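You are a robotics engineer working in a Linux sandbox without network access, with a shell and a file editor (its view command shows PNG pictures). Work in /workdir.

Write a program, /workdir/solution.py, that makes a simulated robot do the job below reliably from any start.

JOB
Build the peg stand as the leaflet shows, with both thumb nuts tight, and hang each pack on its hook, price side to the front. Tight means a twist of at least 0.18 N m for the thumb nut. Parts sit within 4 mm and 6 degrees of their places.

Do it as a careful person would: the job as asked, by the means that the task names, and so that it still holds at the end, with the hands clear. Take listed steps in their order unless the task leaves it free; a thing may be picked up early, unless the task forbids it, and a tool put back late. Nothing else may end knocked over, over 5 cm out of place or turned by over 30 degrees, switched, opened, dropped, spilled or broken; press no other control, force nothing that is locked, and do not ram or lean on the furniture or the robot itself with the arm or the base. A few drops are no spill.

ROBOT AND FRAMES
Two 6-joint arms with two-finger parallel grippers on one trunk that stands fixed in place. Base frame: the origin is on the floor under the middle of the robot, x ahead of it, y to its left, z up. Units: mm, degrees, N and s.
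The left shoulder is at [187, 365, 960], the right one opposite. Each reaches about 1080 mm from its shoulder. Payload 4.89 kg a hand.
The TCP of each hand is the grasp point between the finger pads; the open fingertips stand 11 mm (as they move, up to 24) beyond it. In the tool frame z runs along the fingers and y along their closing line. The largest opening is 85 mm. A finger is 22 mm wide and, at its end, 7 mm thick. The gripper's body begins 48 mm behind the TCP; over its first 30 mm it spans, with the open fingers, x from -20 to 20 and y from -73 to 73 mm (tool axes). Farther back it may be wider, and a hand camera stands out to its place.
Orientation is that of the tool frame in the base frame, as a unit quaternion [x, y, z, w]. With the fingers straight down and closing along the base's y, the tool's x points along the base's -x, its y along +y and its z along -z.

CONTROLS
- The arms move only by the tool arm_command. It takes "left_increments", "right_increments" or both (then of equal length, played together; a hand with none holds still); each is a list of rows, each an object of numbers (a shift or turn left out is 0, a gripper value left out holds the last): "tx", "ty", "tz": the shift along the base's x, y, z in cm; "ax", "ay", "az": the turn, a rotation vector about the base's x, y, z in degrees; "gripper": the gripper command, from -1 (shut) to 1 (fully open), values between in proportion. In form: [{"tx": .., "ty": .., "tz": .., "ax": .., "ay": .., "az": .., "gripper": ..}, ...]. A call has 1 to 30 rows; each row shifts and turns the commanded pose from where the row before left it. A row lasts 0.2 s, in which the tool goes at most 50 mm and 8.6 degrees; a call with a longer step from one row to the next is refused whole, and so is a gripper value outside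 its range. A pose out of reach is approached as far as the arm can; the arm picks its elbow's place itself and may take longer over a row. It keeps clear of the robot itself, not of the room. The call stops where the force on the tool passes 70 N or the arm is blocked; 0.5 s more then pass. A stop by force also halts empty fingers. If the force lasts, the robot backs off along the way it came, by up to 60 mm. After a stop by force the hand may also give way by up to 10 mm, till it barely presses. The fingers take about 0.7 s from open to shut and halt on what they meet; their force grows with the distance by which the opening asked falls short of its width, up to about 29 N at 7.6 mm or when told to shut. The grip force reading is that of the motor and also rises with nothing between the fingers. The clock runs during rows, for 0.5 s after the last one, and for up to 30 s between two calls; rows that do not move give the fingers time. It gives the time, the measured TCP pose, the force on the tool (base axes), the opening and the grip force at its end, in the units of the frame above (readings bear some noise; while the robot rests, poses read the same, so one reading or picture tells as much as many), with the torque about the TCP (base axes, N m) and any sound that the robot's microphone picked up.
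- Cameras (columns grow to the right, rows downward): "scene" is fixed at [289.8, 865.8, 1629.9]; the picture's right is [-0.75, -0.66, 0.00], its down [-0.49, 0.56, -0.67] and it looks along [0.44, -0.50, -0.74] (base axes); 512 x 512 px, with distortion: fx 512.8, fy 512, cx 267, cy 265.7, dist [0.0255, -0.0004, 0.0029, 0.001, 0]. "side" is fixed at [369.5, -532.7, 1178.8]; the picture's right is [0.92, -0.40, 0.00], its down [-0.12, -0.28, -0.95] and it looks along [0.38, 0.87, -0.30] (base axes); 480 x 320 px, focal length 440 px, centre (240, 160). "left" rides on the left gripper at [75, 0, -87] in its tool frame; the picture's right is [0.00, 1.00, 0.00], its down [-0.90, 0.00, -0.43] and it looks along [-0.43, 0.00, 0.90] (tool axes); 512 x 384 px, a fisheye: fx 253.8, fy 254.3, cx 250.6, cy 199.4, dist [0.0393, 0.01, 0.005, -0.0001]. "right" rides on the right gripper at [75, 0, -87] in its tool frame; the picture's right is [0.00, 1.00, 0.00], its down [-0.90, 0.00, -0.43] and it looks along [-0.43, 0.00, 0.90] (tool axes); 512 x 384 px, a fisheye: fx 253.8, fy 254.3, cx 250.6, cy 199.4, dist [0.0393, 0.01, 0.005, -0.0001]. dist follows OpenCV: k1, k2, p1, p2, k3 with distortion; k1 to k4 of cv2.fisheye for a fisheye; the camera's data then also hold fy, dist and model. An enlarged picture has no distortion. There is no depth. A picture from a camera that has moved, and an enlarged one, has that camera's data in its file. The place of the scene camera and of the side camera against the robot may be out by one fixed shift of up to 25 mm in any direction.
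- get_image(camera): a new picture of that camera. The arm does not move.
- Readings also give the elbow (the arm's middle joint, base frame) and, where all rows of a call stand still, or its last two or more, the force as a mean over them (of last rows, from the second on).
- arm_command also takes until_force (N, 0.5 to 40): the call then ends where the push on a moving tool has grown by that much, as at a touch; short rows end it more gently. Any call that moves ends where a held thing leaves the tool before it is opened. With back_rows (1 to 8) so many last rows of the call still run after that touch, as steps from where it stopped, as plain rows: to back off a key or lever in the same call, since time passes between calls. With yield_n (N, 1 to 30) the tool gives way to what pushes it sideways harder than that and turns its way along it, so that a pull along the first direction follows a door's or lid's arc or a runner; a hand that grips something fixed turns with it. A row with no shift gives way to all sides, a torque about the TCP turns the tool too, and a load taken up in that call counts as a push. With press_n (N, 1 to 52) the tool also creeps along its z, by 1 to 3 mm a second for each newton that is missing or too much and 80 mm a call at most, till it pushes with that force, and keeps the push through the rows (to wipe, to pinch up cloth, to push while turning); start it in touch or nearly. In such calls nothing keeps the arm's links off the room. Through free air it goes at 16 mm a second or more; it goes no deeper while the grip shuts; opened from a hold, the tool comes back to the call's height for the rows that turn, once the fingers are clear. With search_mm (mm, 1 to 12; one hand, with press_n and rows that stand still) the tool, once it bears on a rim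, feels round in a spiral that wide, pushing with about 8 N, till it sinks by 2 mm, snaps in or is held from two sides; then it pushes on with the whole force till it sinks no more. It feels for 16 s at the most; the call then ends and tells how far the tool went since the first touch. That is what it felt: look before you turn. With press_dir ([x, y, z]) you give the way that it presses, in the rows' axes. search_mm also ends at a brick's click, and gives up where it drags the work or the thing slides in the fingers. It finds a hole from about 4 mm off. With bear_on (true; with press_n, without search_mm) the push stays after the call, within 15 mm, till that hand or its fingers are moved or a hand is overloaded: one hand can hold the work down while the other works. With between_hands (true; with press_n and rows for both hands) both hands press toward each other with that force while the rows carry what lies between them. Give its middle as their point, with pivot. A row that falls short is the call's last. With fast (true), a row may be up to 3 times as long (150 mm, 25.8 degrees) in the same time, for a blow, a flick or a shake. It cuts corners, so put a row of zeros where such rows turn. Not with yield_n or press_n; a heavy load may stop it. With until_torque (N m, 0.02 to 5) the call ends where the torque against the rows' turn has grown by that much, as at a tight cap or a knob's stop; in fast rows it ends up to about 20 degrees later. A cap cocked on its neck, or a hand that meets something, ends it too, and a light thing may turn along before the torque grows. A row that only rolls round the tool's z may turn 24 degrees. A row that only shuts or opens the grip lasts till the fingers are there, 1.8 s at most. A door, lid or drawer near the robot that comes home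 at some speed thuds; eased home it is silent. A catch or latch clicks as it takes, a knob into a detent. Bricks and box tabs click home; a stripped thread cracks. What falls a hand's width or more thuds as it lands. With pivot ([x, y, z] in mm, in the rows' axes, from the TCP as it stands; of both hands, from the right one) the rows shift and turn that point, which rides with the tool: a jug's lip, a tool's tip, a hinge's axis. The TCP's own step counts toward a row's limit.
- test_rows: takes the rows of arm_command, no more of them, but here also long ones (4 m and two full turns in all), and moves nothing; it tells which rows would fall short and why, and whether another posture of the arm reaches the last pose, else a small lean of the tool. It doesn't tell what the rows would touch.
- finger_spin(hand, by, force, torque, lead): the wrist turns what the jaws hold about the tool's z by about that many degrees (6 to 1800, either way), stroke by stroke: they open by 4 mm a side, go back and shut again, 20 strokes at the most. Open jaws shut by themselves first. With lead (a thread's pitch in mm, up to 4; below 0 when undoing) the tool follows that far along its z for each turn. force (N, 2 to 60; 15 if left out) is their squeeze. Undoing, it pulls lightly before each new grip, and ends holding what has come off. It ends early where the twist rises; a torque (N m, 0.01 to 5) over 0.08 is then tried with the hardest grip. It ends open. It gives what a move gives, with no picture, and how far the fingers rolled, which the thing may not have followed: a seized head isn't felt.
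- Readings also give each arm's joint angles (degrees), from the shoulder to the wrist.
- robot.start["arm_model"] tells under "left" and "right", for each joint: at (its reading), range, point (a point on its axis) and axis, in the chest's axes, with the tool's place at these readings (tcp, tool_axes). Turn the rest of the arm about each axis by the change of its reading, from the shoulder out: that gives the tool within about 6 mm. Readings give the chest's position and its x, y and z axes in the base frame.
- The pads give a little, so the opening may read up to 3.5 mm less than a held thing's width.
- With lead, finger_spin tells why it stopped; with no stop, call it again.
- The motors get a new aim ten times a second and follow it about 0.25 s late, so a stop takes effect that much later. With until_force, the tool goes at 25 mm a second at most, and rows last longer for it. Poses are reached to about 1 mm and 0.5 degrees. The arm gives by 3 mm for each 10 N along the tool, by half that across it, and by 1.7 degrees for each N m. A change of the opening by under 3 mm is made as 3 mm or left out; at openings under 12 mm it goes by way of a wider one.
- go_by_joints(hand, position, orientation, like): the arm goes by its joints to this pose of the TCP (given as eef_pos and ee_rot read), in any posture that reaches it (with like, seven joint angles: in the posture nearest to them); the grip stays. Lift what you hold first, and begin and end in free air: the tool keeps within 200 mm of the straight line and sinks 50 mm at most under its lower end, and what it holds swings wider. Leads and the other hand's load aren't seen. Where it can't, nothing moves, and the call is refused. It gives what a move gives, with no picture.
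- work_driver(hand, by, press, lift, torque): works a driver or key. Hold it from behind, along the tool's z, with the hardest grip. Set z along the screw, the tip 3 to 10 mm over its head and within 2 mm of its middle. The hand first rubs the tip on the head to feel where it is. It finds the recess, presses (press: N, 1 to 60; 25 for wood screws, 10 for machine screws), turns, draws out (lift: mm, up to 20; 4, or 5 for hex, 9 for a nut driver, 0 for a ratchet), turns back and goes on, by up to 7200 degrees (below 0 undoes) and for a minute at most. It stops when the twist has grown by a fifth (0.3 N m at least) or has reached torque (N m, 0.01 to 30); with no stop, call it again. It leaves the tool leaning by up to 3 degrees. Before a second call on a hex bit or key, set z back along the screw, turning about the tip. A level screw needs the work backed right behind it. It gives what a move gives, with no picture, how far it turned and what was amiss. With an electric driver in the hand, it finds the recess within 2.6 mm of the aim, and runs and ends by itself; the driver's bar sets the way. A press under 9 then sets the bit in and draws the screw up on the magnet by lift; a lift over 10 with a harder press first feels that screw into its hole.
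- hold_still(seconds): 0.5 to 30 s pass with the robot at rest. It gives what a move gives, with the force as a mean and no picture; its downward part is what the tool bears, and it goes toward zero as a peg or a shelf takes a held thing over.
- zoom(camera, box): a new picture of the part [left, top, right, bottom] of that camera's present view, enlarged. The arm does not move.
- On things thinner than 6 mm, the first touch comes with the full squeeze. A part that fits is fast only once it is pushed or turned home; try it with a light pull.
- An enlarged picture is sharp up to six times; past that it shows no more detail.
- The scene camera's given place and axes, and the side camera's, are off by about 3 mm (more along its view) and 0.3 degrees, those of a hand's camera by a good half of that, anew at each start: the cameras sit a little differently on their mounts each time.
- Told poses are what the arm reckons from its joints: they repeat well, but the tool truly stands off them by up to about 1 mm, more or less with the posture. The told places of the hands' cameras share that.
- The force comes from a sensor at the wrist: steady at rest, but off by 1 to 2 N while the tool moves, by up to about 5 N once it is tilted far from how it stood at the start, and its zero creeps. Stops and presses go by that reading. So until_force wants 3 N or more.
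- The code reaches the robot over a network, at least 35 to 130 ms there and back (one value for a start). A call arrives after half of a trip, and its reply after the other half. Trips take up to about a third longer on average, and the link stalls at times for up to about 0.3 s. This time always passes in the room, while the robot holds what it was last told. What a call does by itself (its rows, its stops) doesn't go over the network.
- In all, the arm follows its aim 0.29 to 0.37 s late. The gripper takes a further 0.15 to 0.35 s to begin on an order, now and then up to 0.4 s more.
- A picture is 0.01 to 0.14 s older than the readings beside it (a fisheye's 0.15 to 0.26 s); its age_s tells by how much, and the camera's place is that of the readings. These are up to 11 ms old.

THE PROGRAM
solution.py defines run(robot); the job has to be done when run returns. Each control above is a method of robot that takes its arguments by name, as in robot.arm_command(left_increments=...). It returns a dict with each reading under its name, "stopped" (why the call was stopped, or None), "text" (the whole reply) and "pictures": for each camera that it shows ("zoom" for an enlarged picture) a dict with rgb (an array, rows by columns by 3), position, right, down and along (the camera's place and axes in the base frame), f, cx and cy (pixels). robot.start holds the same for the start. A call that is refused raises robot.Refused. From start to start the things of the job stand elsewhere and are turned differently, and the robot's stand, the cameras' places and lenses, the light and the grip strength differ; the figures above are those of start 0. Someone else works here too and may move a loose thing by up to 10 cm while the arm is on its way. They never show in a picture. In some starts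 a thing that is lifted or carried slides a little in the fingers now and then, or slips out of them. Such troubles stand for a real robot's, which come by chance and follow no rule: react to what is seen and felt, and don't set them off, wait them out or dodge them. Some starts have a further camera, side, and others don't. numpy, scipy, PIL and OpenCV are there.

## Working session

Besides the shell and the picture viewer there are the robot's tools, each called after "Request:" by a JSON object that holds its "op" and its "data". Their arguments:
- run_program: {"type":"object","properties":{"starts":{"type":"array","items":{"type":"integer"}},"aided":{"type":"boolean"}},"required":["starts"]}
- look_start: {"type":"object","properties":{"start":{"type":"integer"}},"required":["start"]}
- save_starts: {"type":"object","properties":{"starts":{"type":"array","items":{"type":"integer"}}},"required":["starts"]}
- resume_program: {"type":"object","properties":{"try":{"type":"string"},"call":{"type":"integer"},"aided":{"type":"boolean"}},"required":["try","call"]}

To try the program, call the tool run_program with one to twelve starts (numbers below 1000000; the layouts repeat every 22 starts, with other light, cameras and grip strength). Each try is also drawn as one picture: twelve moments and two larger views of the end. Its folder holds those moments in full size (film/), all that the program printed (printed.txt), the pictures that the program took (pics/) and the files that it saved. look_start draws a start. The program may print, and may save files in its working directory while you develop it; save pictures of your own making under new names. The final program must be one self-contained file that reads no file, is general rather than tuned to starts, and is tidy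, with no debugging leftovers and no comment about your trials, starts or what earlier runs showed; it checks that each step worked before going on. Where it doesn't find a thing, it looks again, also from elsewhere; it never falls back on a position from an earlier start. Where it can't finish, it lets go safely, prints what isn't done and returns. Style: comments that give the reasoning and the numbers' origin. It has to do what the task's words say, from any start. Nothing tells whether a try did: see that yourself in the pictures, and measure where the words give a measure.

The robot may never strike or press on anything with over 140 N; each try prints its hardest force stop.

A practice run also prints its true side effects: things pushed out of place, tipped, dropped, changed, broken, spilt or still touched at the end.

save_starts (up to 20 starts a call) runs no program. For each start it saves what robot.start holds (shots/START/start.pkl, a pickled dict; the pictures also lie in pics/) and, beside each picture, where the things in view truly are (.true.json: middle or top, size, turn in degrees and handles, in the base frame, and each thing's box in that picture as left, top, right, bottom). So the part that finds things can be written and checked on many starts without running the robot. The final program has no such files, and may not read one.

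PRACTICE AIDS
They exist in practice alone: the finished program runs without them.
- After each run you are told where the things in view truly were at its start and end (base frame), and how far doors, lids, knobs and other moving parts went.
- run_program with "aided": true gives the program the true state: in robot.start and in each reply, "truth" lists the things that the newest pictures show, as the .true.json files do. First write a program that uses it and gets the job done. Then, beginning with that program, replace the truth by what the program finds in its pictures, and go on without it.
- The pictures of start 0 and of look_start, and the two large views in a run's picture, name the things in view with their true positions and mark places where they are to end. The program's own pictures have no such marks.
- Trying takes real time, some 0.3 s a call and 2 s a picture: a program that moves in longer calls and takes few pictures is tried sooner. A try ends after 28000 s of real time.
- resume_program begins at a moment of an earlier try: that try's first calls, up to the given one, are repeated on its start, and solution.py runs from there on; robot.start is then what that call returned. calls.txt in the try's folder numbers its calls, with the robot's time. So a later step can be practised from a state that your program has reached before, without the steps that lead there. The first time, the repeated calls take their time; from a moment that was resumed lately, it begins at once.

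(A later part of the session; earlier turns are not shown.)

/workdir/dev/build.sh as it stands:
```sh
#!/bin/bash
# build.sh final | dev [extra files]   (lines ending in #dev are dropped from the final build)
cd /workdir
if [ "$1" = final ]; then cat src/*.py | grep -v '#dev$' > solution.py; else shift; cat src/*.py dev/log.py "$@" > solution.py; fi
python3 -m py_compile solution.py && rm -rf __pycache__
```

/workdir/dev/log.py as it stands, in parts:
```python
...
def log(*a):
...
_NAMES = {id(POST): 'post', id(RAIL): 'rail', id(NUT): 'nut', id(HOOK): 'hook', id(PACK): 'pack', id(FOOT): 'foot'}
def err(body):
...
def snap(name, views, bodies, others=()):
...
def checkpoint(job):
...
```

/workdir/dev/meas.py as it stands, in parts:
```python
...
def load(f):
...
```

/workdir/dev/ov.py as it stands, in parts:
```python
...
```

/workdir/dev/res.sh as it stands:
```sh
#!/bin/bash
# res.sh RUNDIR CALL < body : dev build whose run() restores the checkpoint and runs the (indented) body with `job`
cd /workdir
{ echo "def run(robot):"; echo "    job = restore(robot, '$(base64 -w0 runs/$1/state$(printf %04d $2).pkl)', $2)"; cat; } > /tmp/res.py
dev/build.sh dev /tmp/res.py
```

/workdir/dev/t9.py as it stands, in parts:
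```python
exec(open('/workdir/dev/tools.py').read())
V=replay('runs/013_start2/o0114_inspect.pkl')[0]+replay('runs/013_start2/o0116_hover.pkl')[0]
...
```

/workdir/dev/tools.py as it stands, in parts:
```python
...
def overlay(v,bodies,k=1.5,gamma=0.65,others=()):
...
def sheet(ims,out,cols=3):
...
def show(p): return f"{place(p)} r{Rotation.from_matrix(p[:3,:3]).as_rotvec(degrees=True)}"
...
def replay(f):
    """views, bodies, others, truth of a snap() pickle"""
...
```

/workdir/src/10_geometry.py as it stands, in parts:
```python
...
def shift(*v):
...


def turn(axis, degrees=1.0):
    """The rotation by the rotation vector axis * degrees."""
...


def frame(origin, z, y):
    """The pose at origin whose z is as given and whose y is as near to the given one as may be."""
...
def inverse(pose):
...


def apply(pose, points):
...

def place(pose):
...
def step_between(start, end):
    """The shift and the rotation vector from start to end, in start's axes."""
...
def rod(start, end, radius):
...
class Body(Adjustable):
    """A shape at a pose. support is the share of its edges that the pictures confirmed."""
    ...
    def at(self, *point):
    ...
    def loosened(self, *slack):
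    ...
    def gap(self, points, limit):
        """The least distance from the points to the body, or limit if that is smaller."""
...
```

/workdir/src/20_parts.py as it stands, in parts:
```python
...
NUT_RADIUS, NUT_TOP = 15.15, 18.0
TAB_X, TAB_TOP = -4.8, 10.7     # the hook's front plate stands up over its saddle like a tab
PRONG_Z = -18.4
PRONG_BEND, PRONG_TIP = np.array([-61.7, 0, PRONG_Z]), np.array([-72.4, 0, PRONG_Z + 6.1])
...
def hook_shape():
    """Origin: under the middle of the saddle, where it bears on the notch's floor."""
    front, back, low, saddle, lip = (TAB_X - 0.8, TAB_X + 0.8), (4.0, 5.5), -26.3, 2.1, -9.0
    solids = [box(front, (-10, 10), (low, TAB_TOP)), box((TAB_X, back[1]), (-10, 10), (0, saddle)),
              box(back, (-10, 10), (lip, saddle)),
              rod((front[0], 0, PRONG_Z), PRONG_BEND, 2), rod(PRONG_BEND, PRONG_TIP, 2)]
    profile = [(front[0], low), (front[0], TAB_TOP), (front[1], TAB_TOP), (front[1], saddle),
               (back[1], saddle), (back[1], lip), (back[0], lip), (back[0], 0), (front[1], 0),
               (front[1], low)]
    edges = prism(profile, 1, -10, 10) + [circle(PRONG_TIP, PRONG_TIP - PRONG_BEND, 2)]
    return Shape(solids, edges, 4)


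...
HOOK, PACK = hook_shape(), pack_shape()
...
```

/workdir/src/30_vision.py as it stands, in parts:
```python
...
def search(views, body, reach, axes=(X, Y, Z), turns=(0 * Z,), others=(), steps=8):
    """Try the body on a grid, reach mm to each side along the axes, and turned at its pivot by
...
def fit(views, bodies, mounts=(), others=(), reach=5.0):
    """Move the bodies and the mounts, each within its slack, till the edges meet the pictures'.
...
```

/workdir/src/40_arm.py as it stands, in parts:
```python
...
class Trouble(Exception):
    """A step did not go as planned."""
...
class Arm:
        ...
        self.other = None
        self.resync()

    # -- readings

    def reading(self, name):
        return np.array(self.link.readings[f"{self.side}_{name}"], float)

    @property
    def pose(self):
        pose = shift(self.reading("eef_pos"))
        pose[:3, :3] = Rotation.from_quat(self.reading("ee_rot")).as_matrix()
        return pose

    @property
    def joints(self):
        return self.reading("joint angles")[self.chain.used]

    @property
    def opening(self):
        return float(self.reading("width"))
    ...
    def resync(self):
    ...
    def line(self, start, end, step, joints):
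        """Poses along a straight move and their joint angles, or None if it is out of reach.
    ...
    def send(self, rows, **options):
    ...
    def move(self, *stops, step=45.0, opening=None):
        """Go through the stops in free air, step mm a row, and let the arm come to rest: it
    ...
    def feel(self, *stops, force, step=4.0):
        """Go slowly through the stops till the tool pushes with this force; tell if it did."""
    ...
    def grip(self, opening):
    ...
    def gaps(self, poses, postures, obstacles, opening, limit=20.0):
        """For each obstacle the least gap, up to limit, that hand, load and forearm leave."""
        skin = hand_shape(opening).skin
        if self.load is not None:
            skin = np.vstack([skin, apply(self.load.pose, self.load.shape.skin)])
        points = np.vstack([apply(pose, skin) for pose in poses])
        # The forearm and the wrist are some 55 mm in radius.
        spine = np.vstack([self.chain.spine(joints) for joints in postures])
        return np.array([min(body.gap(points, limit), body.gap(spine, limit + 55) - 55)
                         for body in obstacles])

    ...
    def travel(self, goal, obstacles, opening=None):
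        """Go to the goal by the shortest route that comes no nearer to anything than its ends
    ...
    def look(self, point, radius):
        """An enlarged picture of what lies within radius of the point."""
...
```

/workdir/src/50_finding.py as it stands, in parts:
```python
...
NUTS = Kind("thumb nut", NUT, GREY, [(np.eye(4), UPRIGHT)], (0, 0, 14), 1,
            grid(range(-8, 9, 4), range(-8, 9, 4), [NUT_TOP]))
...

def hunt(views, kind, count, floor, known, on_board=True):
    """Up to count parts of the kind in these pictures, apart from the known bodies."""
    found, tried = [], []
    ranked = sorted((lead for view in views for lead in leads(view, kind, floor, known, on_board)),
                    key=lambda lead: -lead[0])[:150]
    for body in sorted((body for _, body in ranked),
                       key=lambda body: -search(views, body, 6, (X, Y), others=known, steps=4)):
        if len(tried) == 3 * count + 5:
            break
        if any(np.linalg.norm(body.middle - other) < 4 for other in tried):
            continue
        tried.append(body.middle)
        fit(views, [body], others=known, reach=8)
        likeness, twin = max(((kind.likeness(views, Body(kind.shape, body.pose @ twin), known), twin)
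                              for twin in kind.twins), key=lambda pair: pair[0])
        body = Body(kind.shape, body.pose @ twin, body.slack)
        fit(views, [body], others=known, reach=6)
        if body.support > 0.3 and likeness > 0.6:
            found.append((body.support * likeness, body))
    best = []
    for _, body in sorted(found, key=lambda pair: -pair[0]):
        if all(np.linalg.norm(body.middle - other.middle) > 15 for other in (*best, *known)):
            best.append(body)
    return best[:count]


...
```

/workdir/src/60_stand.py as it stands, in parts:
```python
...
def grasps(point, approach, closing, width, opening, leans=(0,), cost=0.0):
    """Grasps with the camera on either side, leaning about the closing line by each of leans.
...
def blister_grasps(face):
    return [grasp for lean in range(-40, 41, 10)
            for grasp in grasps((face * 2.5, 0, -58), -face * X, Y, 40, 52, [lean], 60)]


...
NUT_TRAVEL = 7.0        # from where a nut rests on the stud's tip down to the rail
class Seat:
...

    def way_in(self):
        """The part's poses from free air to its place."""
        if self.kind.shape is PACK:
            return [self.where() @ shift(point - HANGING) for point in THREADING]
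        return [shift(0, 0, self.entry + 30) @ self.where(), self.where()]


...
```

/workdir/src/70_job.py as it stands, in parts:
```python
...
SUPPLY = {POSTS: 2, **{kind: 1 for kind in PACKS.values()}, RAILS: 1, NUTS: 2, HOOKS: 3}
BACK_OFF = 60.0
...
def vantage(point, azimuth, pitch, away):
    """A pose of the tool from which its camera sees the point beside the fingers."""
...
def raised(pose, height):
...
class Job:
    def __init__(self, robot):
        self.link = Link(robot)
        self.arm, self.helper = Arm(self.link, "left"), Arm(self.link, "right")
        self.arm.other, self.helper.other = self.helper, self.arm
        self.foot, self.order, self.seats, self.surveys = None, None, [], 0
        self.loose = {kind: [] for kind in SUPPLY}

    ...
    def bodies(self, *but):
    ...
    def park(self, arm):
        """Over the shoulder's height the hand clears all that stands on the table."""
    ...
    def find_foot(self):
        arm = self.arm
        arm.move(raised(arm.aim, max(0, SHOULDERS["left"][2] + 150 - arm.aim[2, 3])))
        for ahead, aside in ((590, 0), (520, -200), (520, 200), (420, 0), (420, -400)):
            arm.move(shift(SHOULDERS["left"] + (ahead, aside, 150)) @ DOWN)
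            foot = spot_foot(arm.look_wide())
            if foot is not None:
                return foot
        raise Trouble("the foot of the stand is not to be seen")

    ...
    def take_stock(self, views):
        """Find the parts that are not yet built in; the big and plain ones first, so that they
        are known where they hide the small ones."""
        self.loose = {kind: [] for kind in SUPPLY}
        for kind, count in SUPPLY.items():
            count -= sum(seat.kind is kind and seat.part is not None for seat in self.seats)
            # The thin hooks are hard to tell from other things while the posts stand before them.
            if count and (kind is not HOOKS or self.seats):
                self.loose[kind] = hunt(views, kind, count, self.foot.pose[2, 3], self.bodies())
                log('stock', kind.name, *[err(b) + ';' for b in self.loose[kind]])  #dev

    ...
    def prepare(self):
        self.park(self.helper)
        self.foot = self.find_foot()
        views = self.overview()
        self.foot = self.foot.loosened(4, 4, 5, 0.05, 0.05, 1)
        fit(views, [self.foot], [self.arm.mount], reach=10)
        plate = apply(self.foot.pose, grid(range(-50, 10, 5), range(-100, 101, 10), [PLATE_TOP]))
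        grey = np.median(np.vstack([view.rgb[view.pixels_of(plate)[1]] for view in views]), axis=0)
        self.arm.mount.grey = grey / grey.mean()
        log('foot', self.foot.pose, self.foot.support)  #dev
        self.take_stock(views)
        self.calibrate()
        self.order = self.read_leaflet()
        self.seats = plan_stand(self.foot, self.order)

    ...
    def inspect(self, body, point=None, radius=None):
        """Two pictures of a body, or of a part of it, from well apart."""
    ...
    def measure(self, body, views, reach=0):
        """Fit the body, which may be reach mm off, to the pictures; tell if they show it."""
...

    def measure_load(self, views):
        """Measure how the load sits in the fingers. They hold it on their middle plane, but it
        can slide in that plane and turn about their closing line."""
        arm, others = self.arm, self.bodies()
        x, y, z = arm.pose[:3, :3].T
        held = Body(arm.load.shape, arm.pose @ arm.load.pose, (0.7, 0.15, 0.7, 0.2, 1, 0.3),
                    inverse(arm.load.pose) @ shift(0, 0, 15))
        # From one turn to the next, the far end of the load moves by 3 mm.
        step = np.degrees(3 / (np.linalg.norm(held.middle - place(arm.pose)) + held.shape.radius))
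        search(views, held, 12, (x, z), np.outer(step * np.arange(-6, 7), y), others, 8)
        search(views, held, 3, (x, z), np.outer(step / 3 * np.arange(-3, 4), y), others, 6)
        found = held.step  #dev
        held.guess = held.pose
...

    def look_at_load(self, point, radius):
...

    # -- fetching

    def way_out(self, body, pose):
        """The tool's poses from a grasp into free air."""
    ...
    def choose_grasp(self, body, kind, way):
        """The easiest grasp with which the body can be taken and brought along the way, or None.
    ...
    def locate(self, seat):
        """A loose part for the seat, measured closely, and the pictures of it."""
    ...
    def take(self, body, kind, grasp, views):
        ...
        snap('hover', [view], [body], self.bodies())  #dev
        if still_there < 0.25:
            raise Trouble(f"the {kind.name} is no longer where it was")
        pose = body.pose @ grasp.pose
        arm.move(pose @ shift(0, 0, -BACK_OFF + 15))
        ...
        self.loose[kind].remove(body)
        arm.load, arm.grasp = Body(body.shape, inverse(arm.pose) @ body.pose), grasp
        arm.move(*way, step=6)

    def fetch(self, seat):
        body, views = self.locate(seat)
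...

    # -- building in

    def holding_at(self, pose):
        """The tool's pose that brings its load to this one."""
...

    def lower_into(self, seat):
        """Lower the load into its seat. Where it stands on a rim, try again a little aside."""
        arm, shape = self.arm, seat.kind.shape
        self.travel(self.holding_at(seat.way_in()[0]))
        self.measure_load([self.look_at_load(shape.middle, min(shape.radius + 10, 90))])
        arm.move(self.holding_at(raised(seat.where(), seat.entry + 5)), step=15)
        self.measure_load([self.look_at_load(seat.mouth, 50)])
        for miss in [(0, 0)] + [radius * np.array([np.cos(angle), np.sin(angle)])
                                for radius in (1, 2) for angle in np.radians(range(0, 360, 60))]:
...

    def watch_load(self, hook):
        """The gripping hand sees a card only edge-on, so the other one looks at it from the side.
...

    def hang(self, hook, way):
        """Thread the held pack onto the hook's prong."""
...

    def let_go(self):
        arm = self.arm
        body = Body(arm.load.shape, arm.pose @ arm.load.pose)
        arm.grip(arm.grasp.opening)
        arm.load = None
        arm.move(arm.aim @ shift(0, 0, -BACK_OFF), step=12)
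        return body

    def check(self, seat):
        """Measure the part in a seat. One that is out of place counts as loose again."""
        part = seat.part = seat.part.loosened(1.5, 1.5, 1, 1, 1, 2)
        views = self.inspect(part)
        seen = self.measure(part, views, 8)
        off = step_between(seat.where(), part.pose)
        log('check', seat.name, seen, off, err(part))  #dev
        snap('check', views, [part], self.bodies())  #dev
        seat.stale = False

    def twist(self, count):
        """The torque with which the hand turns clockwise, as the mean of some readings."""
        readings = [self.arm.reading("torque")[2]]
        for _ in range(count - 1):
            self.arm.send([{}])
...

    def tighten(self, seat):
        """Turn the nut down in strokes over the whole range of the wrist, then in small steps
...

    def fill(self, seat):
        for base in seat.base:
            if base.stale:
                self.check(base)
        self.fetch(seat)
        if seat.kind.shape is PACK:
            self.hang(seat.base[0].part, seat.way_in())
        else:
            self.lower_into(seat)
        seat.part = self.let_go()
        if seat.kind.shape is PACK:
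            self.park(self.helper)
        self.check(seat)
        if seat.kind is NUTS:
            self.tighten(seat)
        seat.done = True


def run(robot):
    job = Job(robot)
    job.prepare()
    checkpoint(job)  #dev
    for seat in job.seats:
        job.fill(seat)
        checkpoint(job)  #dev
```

View /workdir/v/a.png

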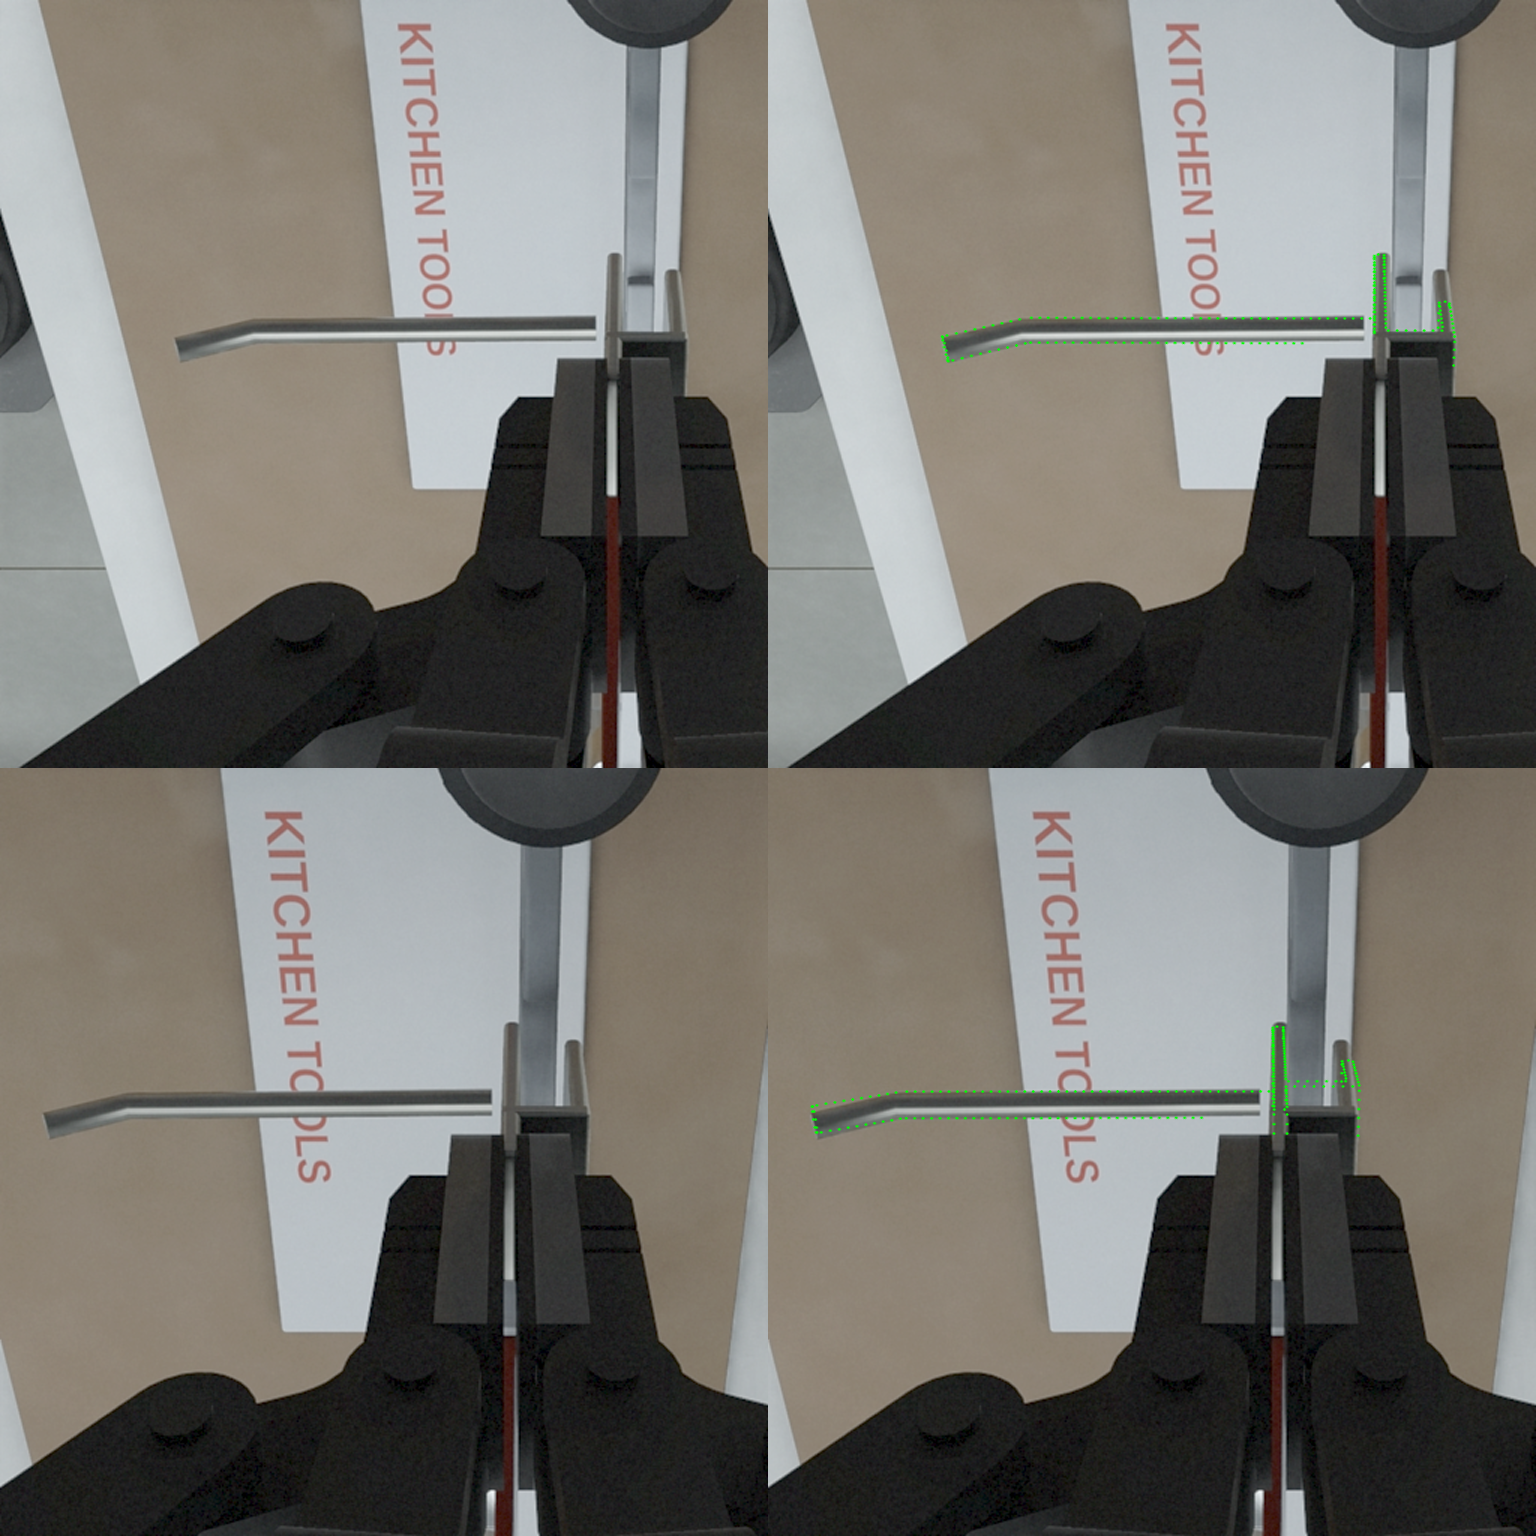

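```bash
cd /workdir && python3 - <<'E'
p='src/20_parts.py'; s=open(p).read()
s=s.replace("-26.3, 2.1, -9.0","-26.3, 2.1, -20.0").replace("rod((front[0], 0, PRONG_Z), PRONG_BEND, 2)","rod((front[0] - 2, 0, PRONG_Z), PRONG_BEND, 2)")
open(p,'w').write(s)
E
cat > dev/t10.py <<'E'
exec(open('/workdir/dev/tools.py').read())
V,B,O,T=replay('runs/016_start2/o0531_hand.pkl'); v=V[0]; b=B[0]
tool=v.blockers[0].pose
rel=inverse(tool)@b.pose; print(show(rel))
h=Body(HOOK,tool@frame(place(rel)+(-0.3,0,0.5),-Z,np.round(rel[:3,1])),(.7,.15,.7,.2,1,.3),inverse(rel)@shift(0,0,15))
fit(V,[h],reach=8); fit(V,[h],reach=4); print(show(inverse(tool)@h.pose),h.support)
ims=[overlay(v,[h],3,.55)[400:900,1000:1500]]
f=glob.glob('runs/015_start2/o*hook.pkl')[0]
V,B,_,T=replay(f); h=B[0].loosened(2,2,2,.3,1,1)
search(V,h,3); h.guess=h.pose; fit(V,[h],reach=10); fit(V,[h],reach=5); print(show(h.pose),h.support)
ims+=[overlay(V[3],[h],3,.55)[550:1100,800:1300],overlay(V[5],[h],3,.55)[300:800,450:950]]
sheet(ims,'v/a.png')
E
python3 dev/t10.py
```

```text
[ 0.61  4.93 27.84] r[126.61 126.69   1.65]
[ 0.17  4.89 28.24] r[127.34 127.07   0.3 ] 0.7158021497875828
[895.08 594.64 789.96] r[0.02 0.03 0.07] 0.5895410095065261
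```

View /workdir/v/a.png

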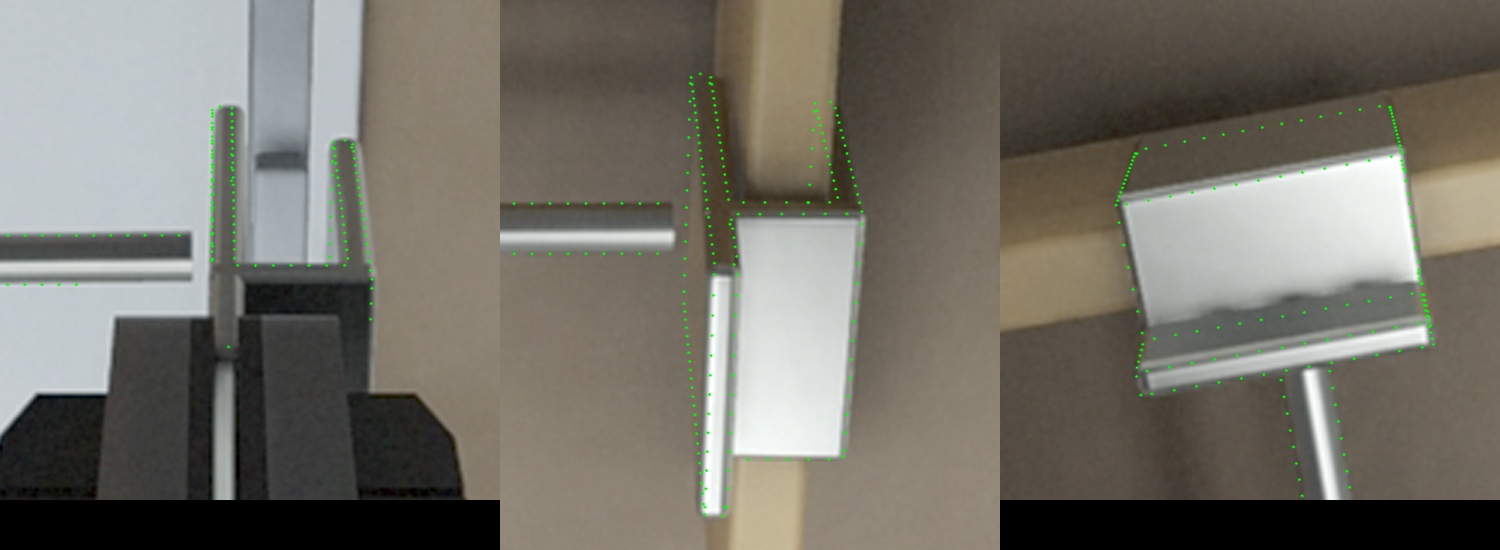

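```bash
cd /workdir && python3 - <<'E'
p='src/20_parts.py'; s=open(p).read()
s=s.replace("TAB_X, TAB_TOP = -4.8, 10.7","TAB_X, TAB_TOP = -4.5, 10.7").replace("(TAB_X - 0.8, TAB_X + 0.8), (4.0, 5.5), -26.3, 2.1, -20.0","(TAB_X - 1, TAB_X + 1), (3.5, 5.5), -26.3, 2.0, -20.0")
open(p,'w').write(s)
p='src/40_arm.py'; s=open(p).read()
s=s.replace("""                         for body in obstacles])""","""                         for body in (*obstacles, self.other.hand)])""")
open(p,'w').write(s)
p='src/70_job.py'; s=open(p).read()
a=s.index("    def measure_load"); b=s.index("    # -- fetching")
s=s[:a]+'''    def call_helper(self):
        """The hand that holds a part sees it from one side only, and a card just edge-on. So the
        other hand watches from the front right; the stand tells exactly where its camera is."""
        middle = self.foot.at(-30, 0, 150)
        self.travel(self.foot.pose @ vantage((-30, 0, 150), 45, 55, 400), arm=self.helper)
        held = Body(self.arm.load.shape, self.arm.pose @ self.arm.load.pose)
        stand = [Body(body.shape, body.pose)
                 for body in (self.foot, *(seat.part for seat in self.seats if seat.done))]
        view = self.helper.look(middle - 40 * Z, 200)
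        for reach in (8, 4):
            fit([view], stand, [self.helper.mount], [held], reach)
        log('helper', self.helper.mount.pose, [round(float(b.support), 2) for b in stand])  #dev
        snap('helper', [view], stand, [held])  #dev

    def measure_load(self, mouth):
        """Measure how the load sits in the fingers. They hold it on their middle plane, but it
        can slide in that plane and turn about their closing line."""
        arm, shape, others = self.arm, self.arm.load.shape, self.bodies()
        x, y, z = arm.pose[:3, :3].T
        near, far = (Body(shape, arm.pose @ arm.load.pose, (0.7, 0.15, 0.7, 0.2, 1, 0.3),
                          inverse(arm.load.pose) @ shift(0, 0, 15)) for _ in range(2))
        views = [self.helper.look(near.middle, shape.radius + 25), arm.look(near.at(*mouth), 60)]
        # From one turn to the next, the far end of the load moves by 3 mm.
        step = np.degrees(3 / (np.linalg.norm(near.middle - place(arm.pose)) + shape.radius))
        search(views, far, 12, (x, z), np.outer(step * np.arange(-6, 7), y), others, 8)
        search(views, far, 3, (x, z), np.outer(step / 3 * np.arange(-3, 4), y), others, 6)
        far.guess = far.pose
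        for body, reach in itertools.product((near, far), (8, 4)):
            fit(views, [body], others=others, reach=reach)
        # A slide is believed only where it fits clearly better than none.
        held = far if far.support > near.support + 0.05 else near
        rel = lambda b: step_between(arm.pose @ arm.load.pose @ b.pivot, b.pose @ b.pivot)[[0, 2, 4]]  #dev
        log('in hand', 'SLID' * (held is far), rel(near), near.support, rel(far), far.support, err(held))  #dev
        snap('hand', views, [held], others)  #dev
        if held.support < 0.25:
            raise Trouble("the part is not to be seen in the hand")
        arm.load.pose = inverse(arm.pose) @ held.pose

'''+s[b:]
s=s.replace('''        arm, shape = self.arm, seat.kind.shape
        self.travel(self.holding_at(seat.way_in()[0]))
        self.measure_load([self.look_at_load(shape.middle, min(shape.radius + 10, 90))])
        arm.move(self.holding_at(raised(seat.where(), seat.entry + 5)), step=15)
        self.measure_load([self.look_at_load(seat.mouth, 50)])
''','''        arm = self.arm
        self.travel(self.holding_at(seat.way_in()[0]))
        self.call_helper()
        self.measure_load(seat.mouth)
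        arm.move(self.holding_at(raised(seat.where(), seat.entry + 5)), step=15)
        self.measure_load(seat.mouth)
''')
a=s.index("    def watch_load"); b=s.index("    def let_go")
s=s[:a]+'''    def hang(self, way):
        """Thread the held pack onto a prong."""
        arm, hole = self.arm, (0, 0, -30)
        self.travel(self.holding_at(shift(0.8 * (place(way[0]) - place(way[1]))) @ way[0]))
        self.call_helper()
        self.measure_load(hole)
        for _ in range(3):
            arm.move(self.holding_at(way[0]), step=10)
            self.measure_load(hole)
            arm.move(self.holding_at(way[0]), step=10)
            if not arm.feel(*map(self.holding_at, way[1:-1]), force=4, step=2.5):
                self.measure_load(hole)
                arm.move(self.holding_at(way[-1]), step=2)
                return
        raise Trouble("the pack does not go onto the prong")

'''+s[b:]
s=s.replace("self.hang(seat.base[0].part, seat.way_in())","self.hang(seat.way_in())")
s=s.replace("""        if seat.kind.shape is PACK:
            self.park(self.helper)
""","""        self.park(self.helper)
""")
open(p,'w').write(s)
E
dev/res.sh 014_start2 502 <<'E'
    for seat in job.seats[:5]: seat.stale = True
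    for seat in job.seats[5:]:
        job.fill(seat); checkpoint(job)
E
```

```text
(no output)
```

Request:
{"op": "resume_program", "data": {"try": "014_start2", "call": 502, "aided": true}}

```text
start 2: the program ran to its end; ended at 1200 s after 189 calls; force stops 0; side effects: none; picture: runs/017_start2/film.png
truly, at the start (base frame, mm): stand post middle [710.0, 700.0, 854.0], turned -90.0 degrees; stand post middle [710.0, 610.0, 854.0], turned -90.0 degrees; notched rail middle [731.0, 362.0, 761.0], turned 92.0 degrees; display hook middle [861.0, 745.0, 781.0], turned -90.0 degrees; tea infuser pack middle [855.0, 68.0, 805.0], turned -90.0 degrees; display hook middle [861.0, 670.0, 781.0], turned -90.0 degrees; bottle stopper pack middle [855.0, -19.0, 805.0], turned -90.0 degrees; display hook middle [861.0, 595.0, 781.0], turned -90.0 degrees; oil pourer pack middle [855.0, 155.0, 805.0], turned -90.0 degrees; thumb nut middle [715.0, 130.0, 758.0], turned -90.0 degrees; thumb nut middle [710.0, 64.0, 758.0], turned 40.0 degrees; tea towel middle [773.0, -147.0, 780.0], its own corners [[745.0, -114.0, 745.0], [868.0, -192.0, 745.0], [837.0, -108.0, 745.0], [672.0, -121.0, 745.0]], 17% lying open; blue towel tub middle [790.0, -165.0, 767.0], turned -90.0 degrees
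truly, at the end (base frame, mm): stand post middle [860.0, 240.0, 860.0], turned -92.0 degrees; stand post middle [860.0, 500.0, 860.0], turned -92.0 degrees; notched rail middle [860.0, 370.0, 942.0], turned -90.0 degrees; display hook middle [826.0, 296.0, 943.0], turned -90.0 degrees; tea infuser pack middle [826.0, 445.0, 886.0], turned -90.0 degrees; display hook middle [826.0, 369.0, 943.0], turned -90.0 degrees; bottle stopper pack middle [825.0, 369.0, 886.0], turned -90.0 degrees; display hook middle [826.0, 445.0, 943.0], turned -90.0 degrees; oil pourer pack middle [825.0, 296.0, 886.0], turned -90.0 degrees; thumb nut middle [860.0, 500.0, 964.0], turned -111.0 degrees; thumb nut middle [860.0, 240.0, 964.0], turned 37.0 degrees; stand foot middle [822.0, 370.0, 769.0], turned -90.0 degrees; brown work board middle [795.0, 370.0, 764.0], turned -90.0 degrees; peg stand leaflet middle [1078.0, 421.0, 873.0], turned -89.0 degrees
0.2  0.4  0.9 -0.3 -0.5 -0. ] [826.4 294.8 943.5] s0.74 err[ 0.4 -1.2  0.5]
[601 1016s] checkpoint
[605 1025s] inspected orange pack [855.2  67.1 805.6] s0.70 err[ 0.2 -0.9  0.6] 0.99
[607 1030s] hover 0.81 [855.1  67.1 805. ] s0.72 err[ 0.1 -0.9  0. ]
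[610 1037s] gripped 2.00 [855.1  86.7 869.3]r[ 127.1 -127.5    0.2]
[614 1050s] helper [ 3.5 -1.1  5.5]r[-0.4 -0.   0.1] [0.71, 0.64, 0.57, 0.72, 0.55, 0.66, 0.69, 0.73, 0.7]
[616 1050s] in hand  [-0.8  0.8 -0.3] 0.72 [-0.9  0.9 -0.2] 0.72 [758.2 445.6 893.8] s0.72 err[ 0.2  0.6 -1.2]
[619 1053s] in hand  [-0.4 -0.1  0.3] 0.79 [-0.3 -0.1  0.2] 0.79 [771.8 444.6 894.5] s0.79 err[ 0.8  0.6 -0.5]
[623 1061s] in hand  [-0.1  0.1  0. ] 0.79 [ 1.5 -0.4 -1.1] 0.77 [826.3 444.2 888.5] s0.79 err[ 0.3  0.2 -0.5]
[631 1078s] check orange pack True [-0.5 -1.4  0.7  1.3  0.1 -0. ] [825.8 444.2 886.2] s0.70 err[-0.2 -0.8  0.2]
[631 1078s] checkpoint
[635 1087s] inspected green pack [855.4 -19.8 805.4] s0.67 err[ 0.4 -0.8  0.4] 0.99
[637 1093s] hover 0.86 [855.5 -19.8 804.8] s0.72 err[ 0.5 -0.8 -0.2]
[640 1099s] gripped 2.00 [855.3   4.4 870.6]r[ 121.9 -122.3   11.1]
[644 1112s] helper [ 2.8 -1.2  4.9]r[-0.4  0.   0.1] [0.69, 0.0, 0.57, 0.68, 0.0, 0.65, 0.59, 0.71, 0.69, 0.71]
[646 1112s] in hand  [-0.6  0.4 -0.1] 0.60 [-0.6  0.4 -0.1] 0.58 [757.4 369.1 893.9] s0.60 err[ 0.4  0.1 -1.1]
[649 1115s] in hand  [-0.3  0.   0.2] 0.78 [ 0.2  0.  -0.2] 0.77 [770.8 368.5 895.1] s0.78 err[ 0.8  0.5 -0.9]
[653 1123s] in hand  [-0.1 -0.2  0.1] 0.76 [ 0.3 -0.4 -0.2] 0.76 [825.4 368.3 889. ] s0.76 err[ 0.4  0.3 -0. ]
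[661 1140s] check green pack True [-1.1 -0.9  0.8  0.7  0.1  0.2] [825.2 368.4 886.3] s0.66 err[ 0.2 -0.6  0.3]
[661 1140s] checkpoint
[665 1149s] inspected blue pack [855.5 154.6 805.3] s0.63 err[ 0.5 -0.4  0.3] 0.95
[667 1154s] hover 0.81 [855.3 154.5 805.3] s0.69 err[ 0.3 -0.5  0.3]
[670 1161s] gripped 2.00 [854.9 135.1 869.6]r[-126.9  127.4   -0.5]
[674 1172s] helper [ 2.1 -0.6  5.5]r[-0.3  0.1  0.1] [0.66, 0.37, 0.56, 0.63, 0.59, 0.66, 0.59, 0.0, 0.58, 0.75, 0.0]
[676 1172s] in hand  [0.2 0.1 0.1] 0.75 [ 0.4  0.3 -0.1] 0.75 [756.5 295.4 894.5] s0.75 err[ 0.5 -0.6  0.5]
[679 1175s] in hand  [-0.2  0.2 -0.1] 0.83 [ 0.1  0.1 -0.4] 0.82 [771.2 295.3 894.4] s0.83 err[ 0.2 -0.7  0.4]
[683 1183s] in hand  [ 0.1 -0.1 -0.1] 0.80 [ 0.1 -0.2  0. ] 0.80 [825.5 295.6 888.6] s0.80 err[ 0.5 -0.4  0.6]
[691 1200s] check blue pack True [-0.8  0.4  0.5 -0.   0.1 -0. ] [825.4 295.2 885.9] s0.60 err[ 0.4 -0.8 -0.1]
[691 1200s] checkpoint
```

```bash
cd /workdir; grep -E "peck|check |hand" runs/017_start2/printed.txt | head -16 | cut -c1-150; python3 dev/ov.py v/a.png 3 runs/017_start2 674 683 691 'o05[0-3]*hand.jpg' | head -3; python3 -c "
import cv2
im=cv2.imread('v/a.png'); cv2.imwrite('v/a.png',im[:1024])"
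```

```text
[507 803s] check rail True [ 0.  -0.1  0.8 -0.  -0.9 -0. ] [859.9 369.4 943. ] s0.78 err[-0.1 -0.6  1. ]
[535 873s] in hand  [ 0.2 -0.2  0.1] 0.55 [ 1.1 -0.8 -3.1] 0.45 [ 826.3  444.9 1003.2] s0.55 err[ 0.3 -0.1  0.2]
[538 876s] in hand  [ 0.1 -0.2 -0.1] 0.63 [ 1.6 -0.4 -3.3] 0.60 [826.3 444.8 978.7] s0.63 err[ 0.3 -1.2  0.7]
[540 883s] peck [0. 0.] True 1.16 [-1.  -1.1  0.9]
[547 897s] check left hook True [ 0.1  0.3  0.9 -0.2 -0.4  0. ] [826.5 444.7 943.6] s0.75 err[ 0.5 -0.3  0.6]
[562 931s] in hand  [-0.2  0.5 -0.1] 0.53 [ 0.6  0.5 -4. ] 0.45 [ 826.1  369.  1003.3] s0.53 err[ 0.1 -0.   0.3]
[565 935s] in hand  [ 0.1  0.2 -0.1] 0.54 [ 1.9  0.  -3.3] 0.50 [826.2 369.  978.9] s0.54 err[ 0.2 -0.  -0.1]
[567 942s] peck [0. 0.] True 1.22 [-1.2 -0.8  1.3]
[574 956s] check middle hook True [ 0.1 -0.6  1.  -0.2 -0.4  0. ] [826.5 368.8 943.6] s0.75 err[ 0.5 -0.2  0.6]
[589 990s] in hand  [-0.   0.2 -0.7] 0.62 [ 1.5  0.2 -3.8] 0.60 [ 826.   295.1 1004.3] s0.62 err[ 0.  -0.9  1.3]
[592 993s] in hand  [ 0.1  0.2 -0.4] 0.58 [ 0.5  0.2 -1.1] 0.59 [825.7 295.1 979.8] s0.58 err[-0.3 -0.9  0.8]
[594 1000s] peck [0. 0.] True 1.19 [-1.3 -0.2  1.8]
[601 1016s] check right hook True [ 0.2  0.4  0.9 -0.3 -0.5 -0. ] [826.4 294.8 943.5] s0.74 err[ 0.4 -1.2  0.5]
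[616 1050s] in hand  [-0.8  0.8 -0.3] 0.72 [-0.9  0.9 -0.2] 0.72 [758.2 445.6 893.8] s0.72 err[ 0.2  0.6 -1.2]
[619 1053s] in hand  [-0.4 -0.1  0.3] 0.79 [-0.3 -0.1  0.2] 0.79 [771.8 444.6 894.5] s0.79 err[ 0.8  0.6 -0.5]
[623 1061s] in hand  [-0.1  0.1  0. ] 0.79 [ 1.5 -0.4 -1.1] 0.77 [826.3 444.2 888.5] s0.79 err[ 0.3  0.2 -0.5]
```

View /workdir/v/a.png

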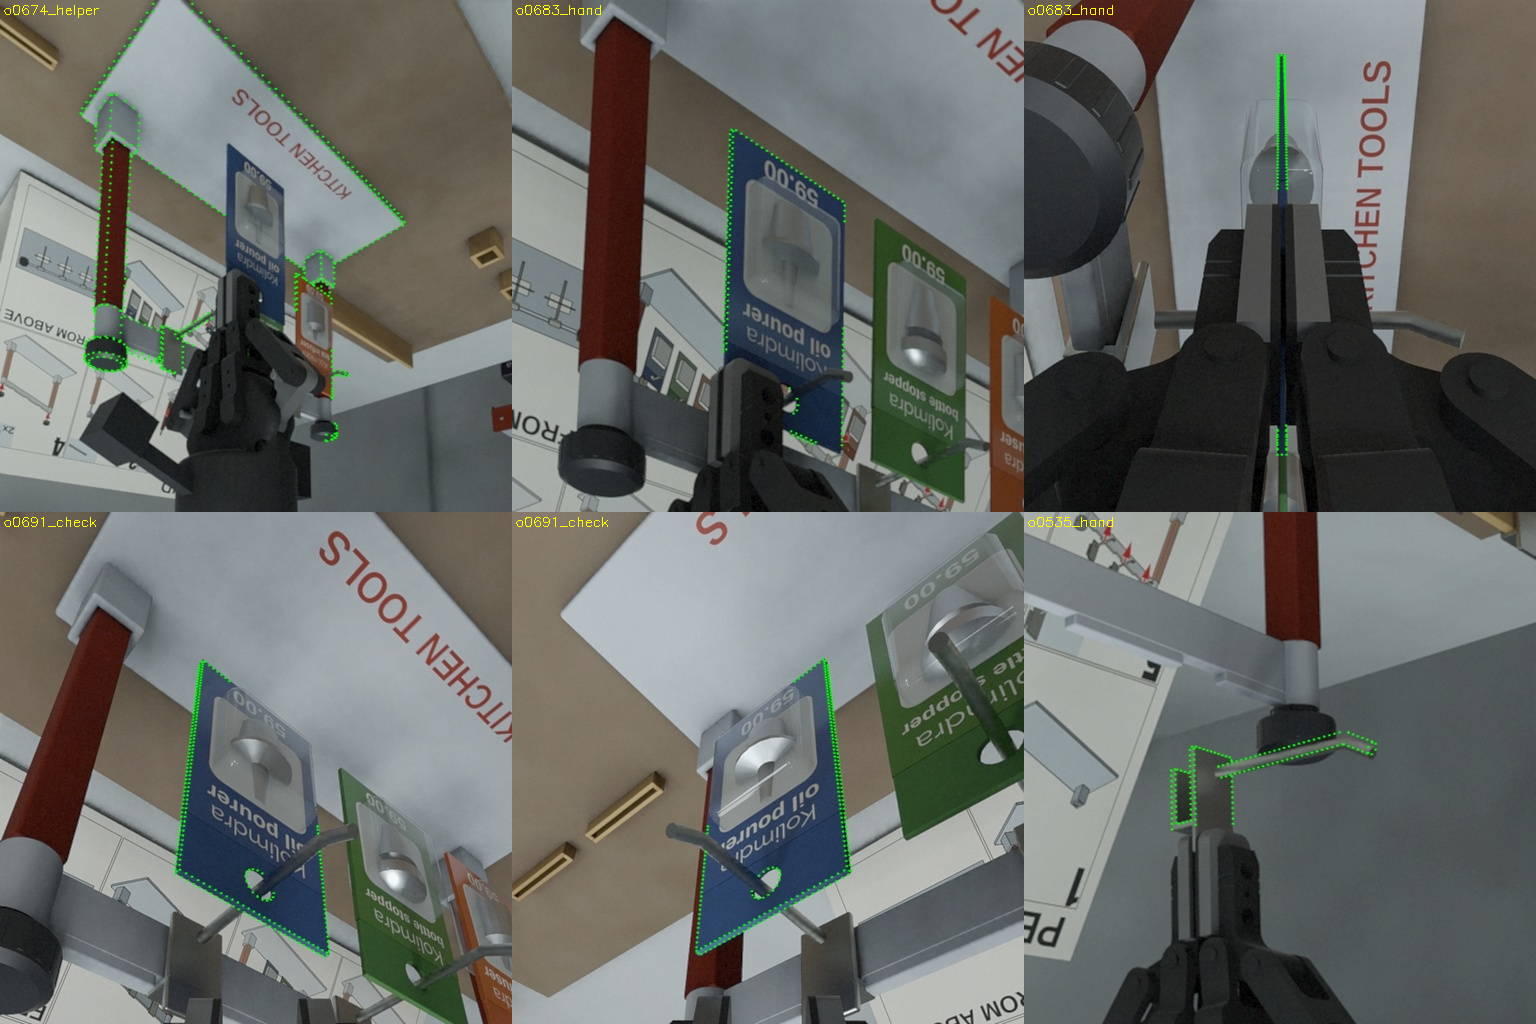

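```bash
cd /workdir && python3 - <<'E'
p='src/50_finding.py'; s=open(p).read()
s=s.replace('''def hunt(views, kind, count, floor, known, on_board=True):
    """Up to count parts of the kind in these pictures, apart from the known bodies."""''','''def hunt(views, kind, count, floor, known, on_board=True, hints=()):
    """Up to count parts of the kind in these pictures, apart from the known bodies. hints are
    poses off the board where one may be as well."""''')
s=s.replace("""    for body in sorted((body for _, body in ranked),
""","""    hints = [Body(kind.shape, pose, (3, 3, 3, 2, 2, 4)) for pose in hints]
    for body in sorted(hints + [body for _, body in ranked],
""")
open(p,'w').write(s)

p='src/60_stand.py'; s=open(p).read()
s=s.replace('''    return [grasp for lean in range(-40, 41, 10)
            for grasp in grasps((face * 2.5, 0, -58), -face * X, Y, 40, 52, [lean], 60)]
''','''    point, approach = (face * 2.5, 0, -58), -face * X
    return (grasps(point, approach, Y, 40, 52, range(-40, 41, 10), 60)
            + grasps(point, approach, Z, 46, 58, range(-20, 21, 10), 90))
''')
open(p,'w').write(s)

p='src/70_job.py'; s=open(p).read()
s=s.replace('''                self.loose[kind] = hunt(views, kind, count, self.foot.pose[2, 3], self.bodies())
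''','''                # A part that slipped over its seat may have fallen into it.
                hints = [seat.where() for seat in self.seats
                         if seat.kind is kind and seat.part is None and seat.ready]
                self.loose[kind] = hunt(views, kind, count, self.foot.pose[2, 3], self.bodies(),
                                        self.surveys < 4, hints)
''')
s=s.replace('''        arm = self.arm
        self.travel(body.pose @ grasp.pose @ shift(0, 0, -BACK_OFF), grasp.opening)
''','''        arm = self.arm
        arm.grasp = grasp
        self.travel(body.pose @ grasp.pose @ shift(0, 0, -BACK_OFF), grasp.opening)
''')
s=s.replace('''        if still_there < 0.25:
            raise''','''        if still_there < 0.25:
            self.loose[kind] = []
            raise''')
s=s.replace('''        arm.load, arm.grasp = Body(body.shape, inverse(arm.pose) @ body.pose), grasp
''','''        arm.load, self.origin = Body(body.shape, inverse(arm.pose) @ body.pose), body.pose
''')
s=s.replace("self.foot, self.order, self.seats, self.surveys = None, None, [], 0","self.foot, self.order, self.seats, self.surveys = None, None, [], 0\n        self.origin = None      # where the held part came from")
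a=s.index("    def fetch(self"); b=s.index("    # -- building in")
s=s[:a]+'''    def clear_spots(self, body):
        """Poses in which a lying body could lie before the foot, well within the arm's reach."""
        up = min(np.vstack([np.eye(3), -np.eye(3)]), key=lambda way: -way @ body.pose[2, :3])
        if up[2]:
            return []
        flat = inverse(frame(body.shape.middle, up, np.cross(up, Z)))
        flat = raised(flat, -apply(flat, body.shape.skin)[:, 2].min())
        spots = [self.foot.pose @ shift(-163, aside, 0) @ flat for aside in (-40, 60, -140, 140)]
        return [pose for pose in spots if all(
            other.gap(apply(pose, body.shape.skin), 9) > 4 for other in self.bodies(body))]

    def fetch(self, seat):
        """Take a part so that it can go into the seat. One that lies too far off or askew is
        first laid down nearer, and a pack on its face is hung up backward and then turned."""
        kind = seat.kind
        for _ in range(4):
            body, views = self.locate(seat)
            grasp = self.choose_grasp(body, kind, seat.way_in())
            if grasp is not None:
                return self.take(body, kind, grasp, views)
            backward = [pose @ turn(Z, 180) for pose in seat.way_in()]
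            ways = [backward] * (kind.shape is PACK)
            for way in ways + [[raised(pose, 70), pose] for pose in self.clear_spots(body)]:
                grasp = self.choose_grasp(body, kind, way)
                if grasp is not None:
                    log('stopover', way[-1], grasp.pose)  #dev
                    self.take(body, kind, grasp, views)
                    if way is backward:
                        self.hang(way)
                    else:
                        self.set_down(way[-1])
                    self.loose[kind].append(self.let_go())
                    break
            else:
                break
        raise Trouble(f"the hand cannot take the {kind.name} as it lies")

'''+s[b:]
s=s.replace('''    def let_go(self):
        arm = self.arm
        body = Body(arm.load.shape, arm.pose @ arm.load.pose)
        arm.grip(arm.grasp.opening)
        arm.load = None
        arm.move(arm.aim @ shift(0, 0, -BACK_OFF), step=12)
        return body
''','''    def set_down(self, pose):
        self.travel(self.holding_at(raised(pose, 70)))
        self.arm.feel(self.holding_at(raised(pose, -12)), force=4)

    def let_go(self):
        arm = self.arm
        body = Body(arm.load.shape, arm.pose @ arm.load.pose, (2, 2, 2, 2, 2, 3))
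        arm.grip(arm.grasp.opening)
        arm.load = None
        arm.move(arm.aim @ shift(0, 0, -BACK_OFF), step=12)
        self.park(self.helper)
        return body
''')
a=s.index("    def check(self"); b=s.index("    def twist(")
s=s[:a]+'''    def check(self, seat):
        """Measure the part in a seat; tell if it is well within the 4 mm and 6 degrees allowed."""
        part = seat.part = seat.part.loosened(1.5, 1.5, 1, 1, 1, 2)
        views = self.inspect(part)
        seen = self.measure(part, views, 8)
        off = step_between(seat.where(), part.pose)
        if seat.kind is NUTS:       # anywhere on the thread and turned any way
            off[2], off[5] = off[2] - np.clip(off[2], -NUT_TRAVEL, 0), 0
        log('check', seat.name, seen, off, err(part))  #dev
        snap('check', views, [part], self.bodies())  #dev
        seat.stale = False
        return seen and np.linalg.norm(off[:3]) < 3.2 and np.linalg.norm(off[3:]) < 4.5

'''+s[b:]
a=s.index("    def fill(self")
s=s[:a]+'''    def fill(self, seat):
        for base in seat.base:
            if base.stale:
                self.check(base)
        if seat.part is None:
            if self.arm.load is None:
                self.fetch(seat)
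            if seat.kind.shape is PACK:
                self.hang(seat.way_in())
            else:
                self.lower_into(seat)
            seat.part = self.let_go()
            if not self.check(seat):
                self.loose[seat.kind].append(seat.part)
                seat.part = None
                raise Trouble(f"the {seat.name} does not sit right")
        if seat.kind is NUTS:
            self.tighten(seat)
        seat.done = True

    # -- when something goes wrong

    def recover(self):
        """Bring the hand into free air, with its load if it still has one."""
        arm = self.arm
        arm.send([{}] * 3)
        arm.resync()
        log('recover', arm.pose, arm.opening, arm.load is not None, [(t['name'][-8:], t['centre'], t['yaw'], t['tilt']) for t in self.link.readings.get('truth') or [] if 'yaw' in t and _NAMES.get(id(arm.load and arm.load.shape), '-') in t['name']])  #dev
        if arm.load is not None and arm.opening < arm.grasp.width - max(1, arm.grasp.width / 10):
            arm.load = None         # it may have struck other parts as it fell
            self.loose = {kind: [] for kind in SUPPLY}
        if arm.load is not None:
            arm.move(*self.way_out(Body(arm.load.shape, arm.pose @ arm.load.pose), arm.aim), step=6)
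        elif arm.grasp is not None:
            arm.grip(arm.grasp.opening)
            arm.move(arm.aim @ shift(0, 0, -BACK_OFF), step=12)
        self.park(self.helper)

    def put_back(self):
        if self.arm.load is not None:
            self.set_down(self.origin)
            self.let_go()
            self.loose = {kind: [] for kind in SUPPLY}

    def build(self):
        for seat in self.seats:
            for attempt in range(6 * seat.ready):
                try:
                    if attempt % 2 == 0:
                        self.put_back()
                    self.fill(seat)
                    checkpoint(self)  #dev
                    break
                except Trouble as trouble:
                    print(f"{seat.name}: {trouble}")
                    self.recover()
                    checkpoint(self)  #dev
            self.put_back()


def run(robot):
    job = Job(robot)
    job.prepare()
    checkpoint(job)  #dev
    job.build()
    job.park(job.arm)
    print("not done:", [seat.name for seat in job.seats if not seat.done])
'''
open(p,'w').write(s)
p='src/60_stand.py'; s=open(p).read()
s=s.replace('''    def way_in(self):''','''    @property
    def ready(self):
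        return all(seat.done for seat in self.base)

    def way_in(self):''')
open(p,'w').write(s)
E
cat > dev/quiet.py <<'E'
# dev: the full log goes to log.txt; printed.txt gets only what is notable
_logfile = open('log.txt', 'w')
_print = print
def print(*a, **k):
    line = ' '.join(map(str, a)); _logfile.write(line + '\n'); _logfile.flush()
    if not line.startswith('[') or any(w in line for w in ('SLID', 'SOUND', 'recover', 'stopover')) or ('STOP' in line and 'torque grew' not in line): _print(line[:170], flush=True)
E
dev/build.sh dev dev/quiet.py
```

```text
(no output)
```

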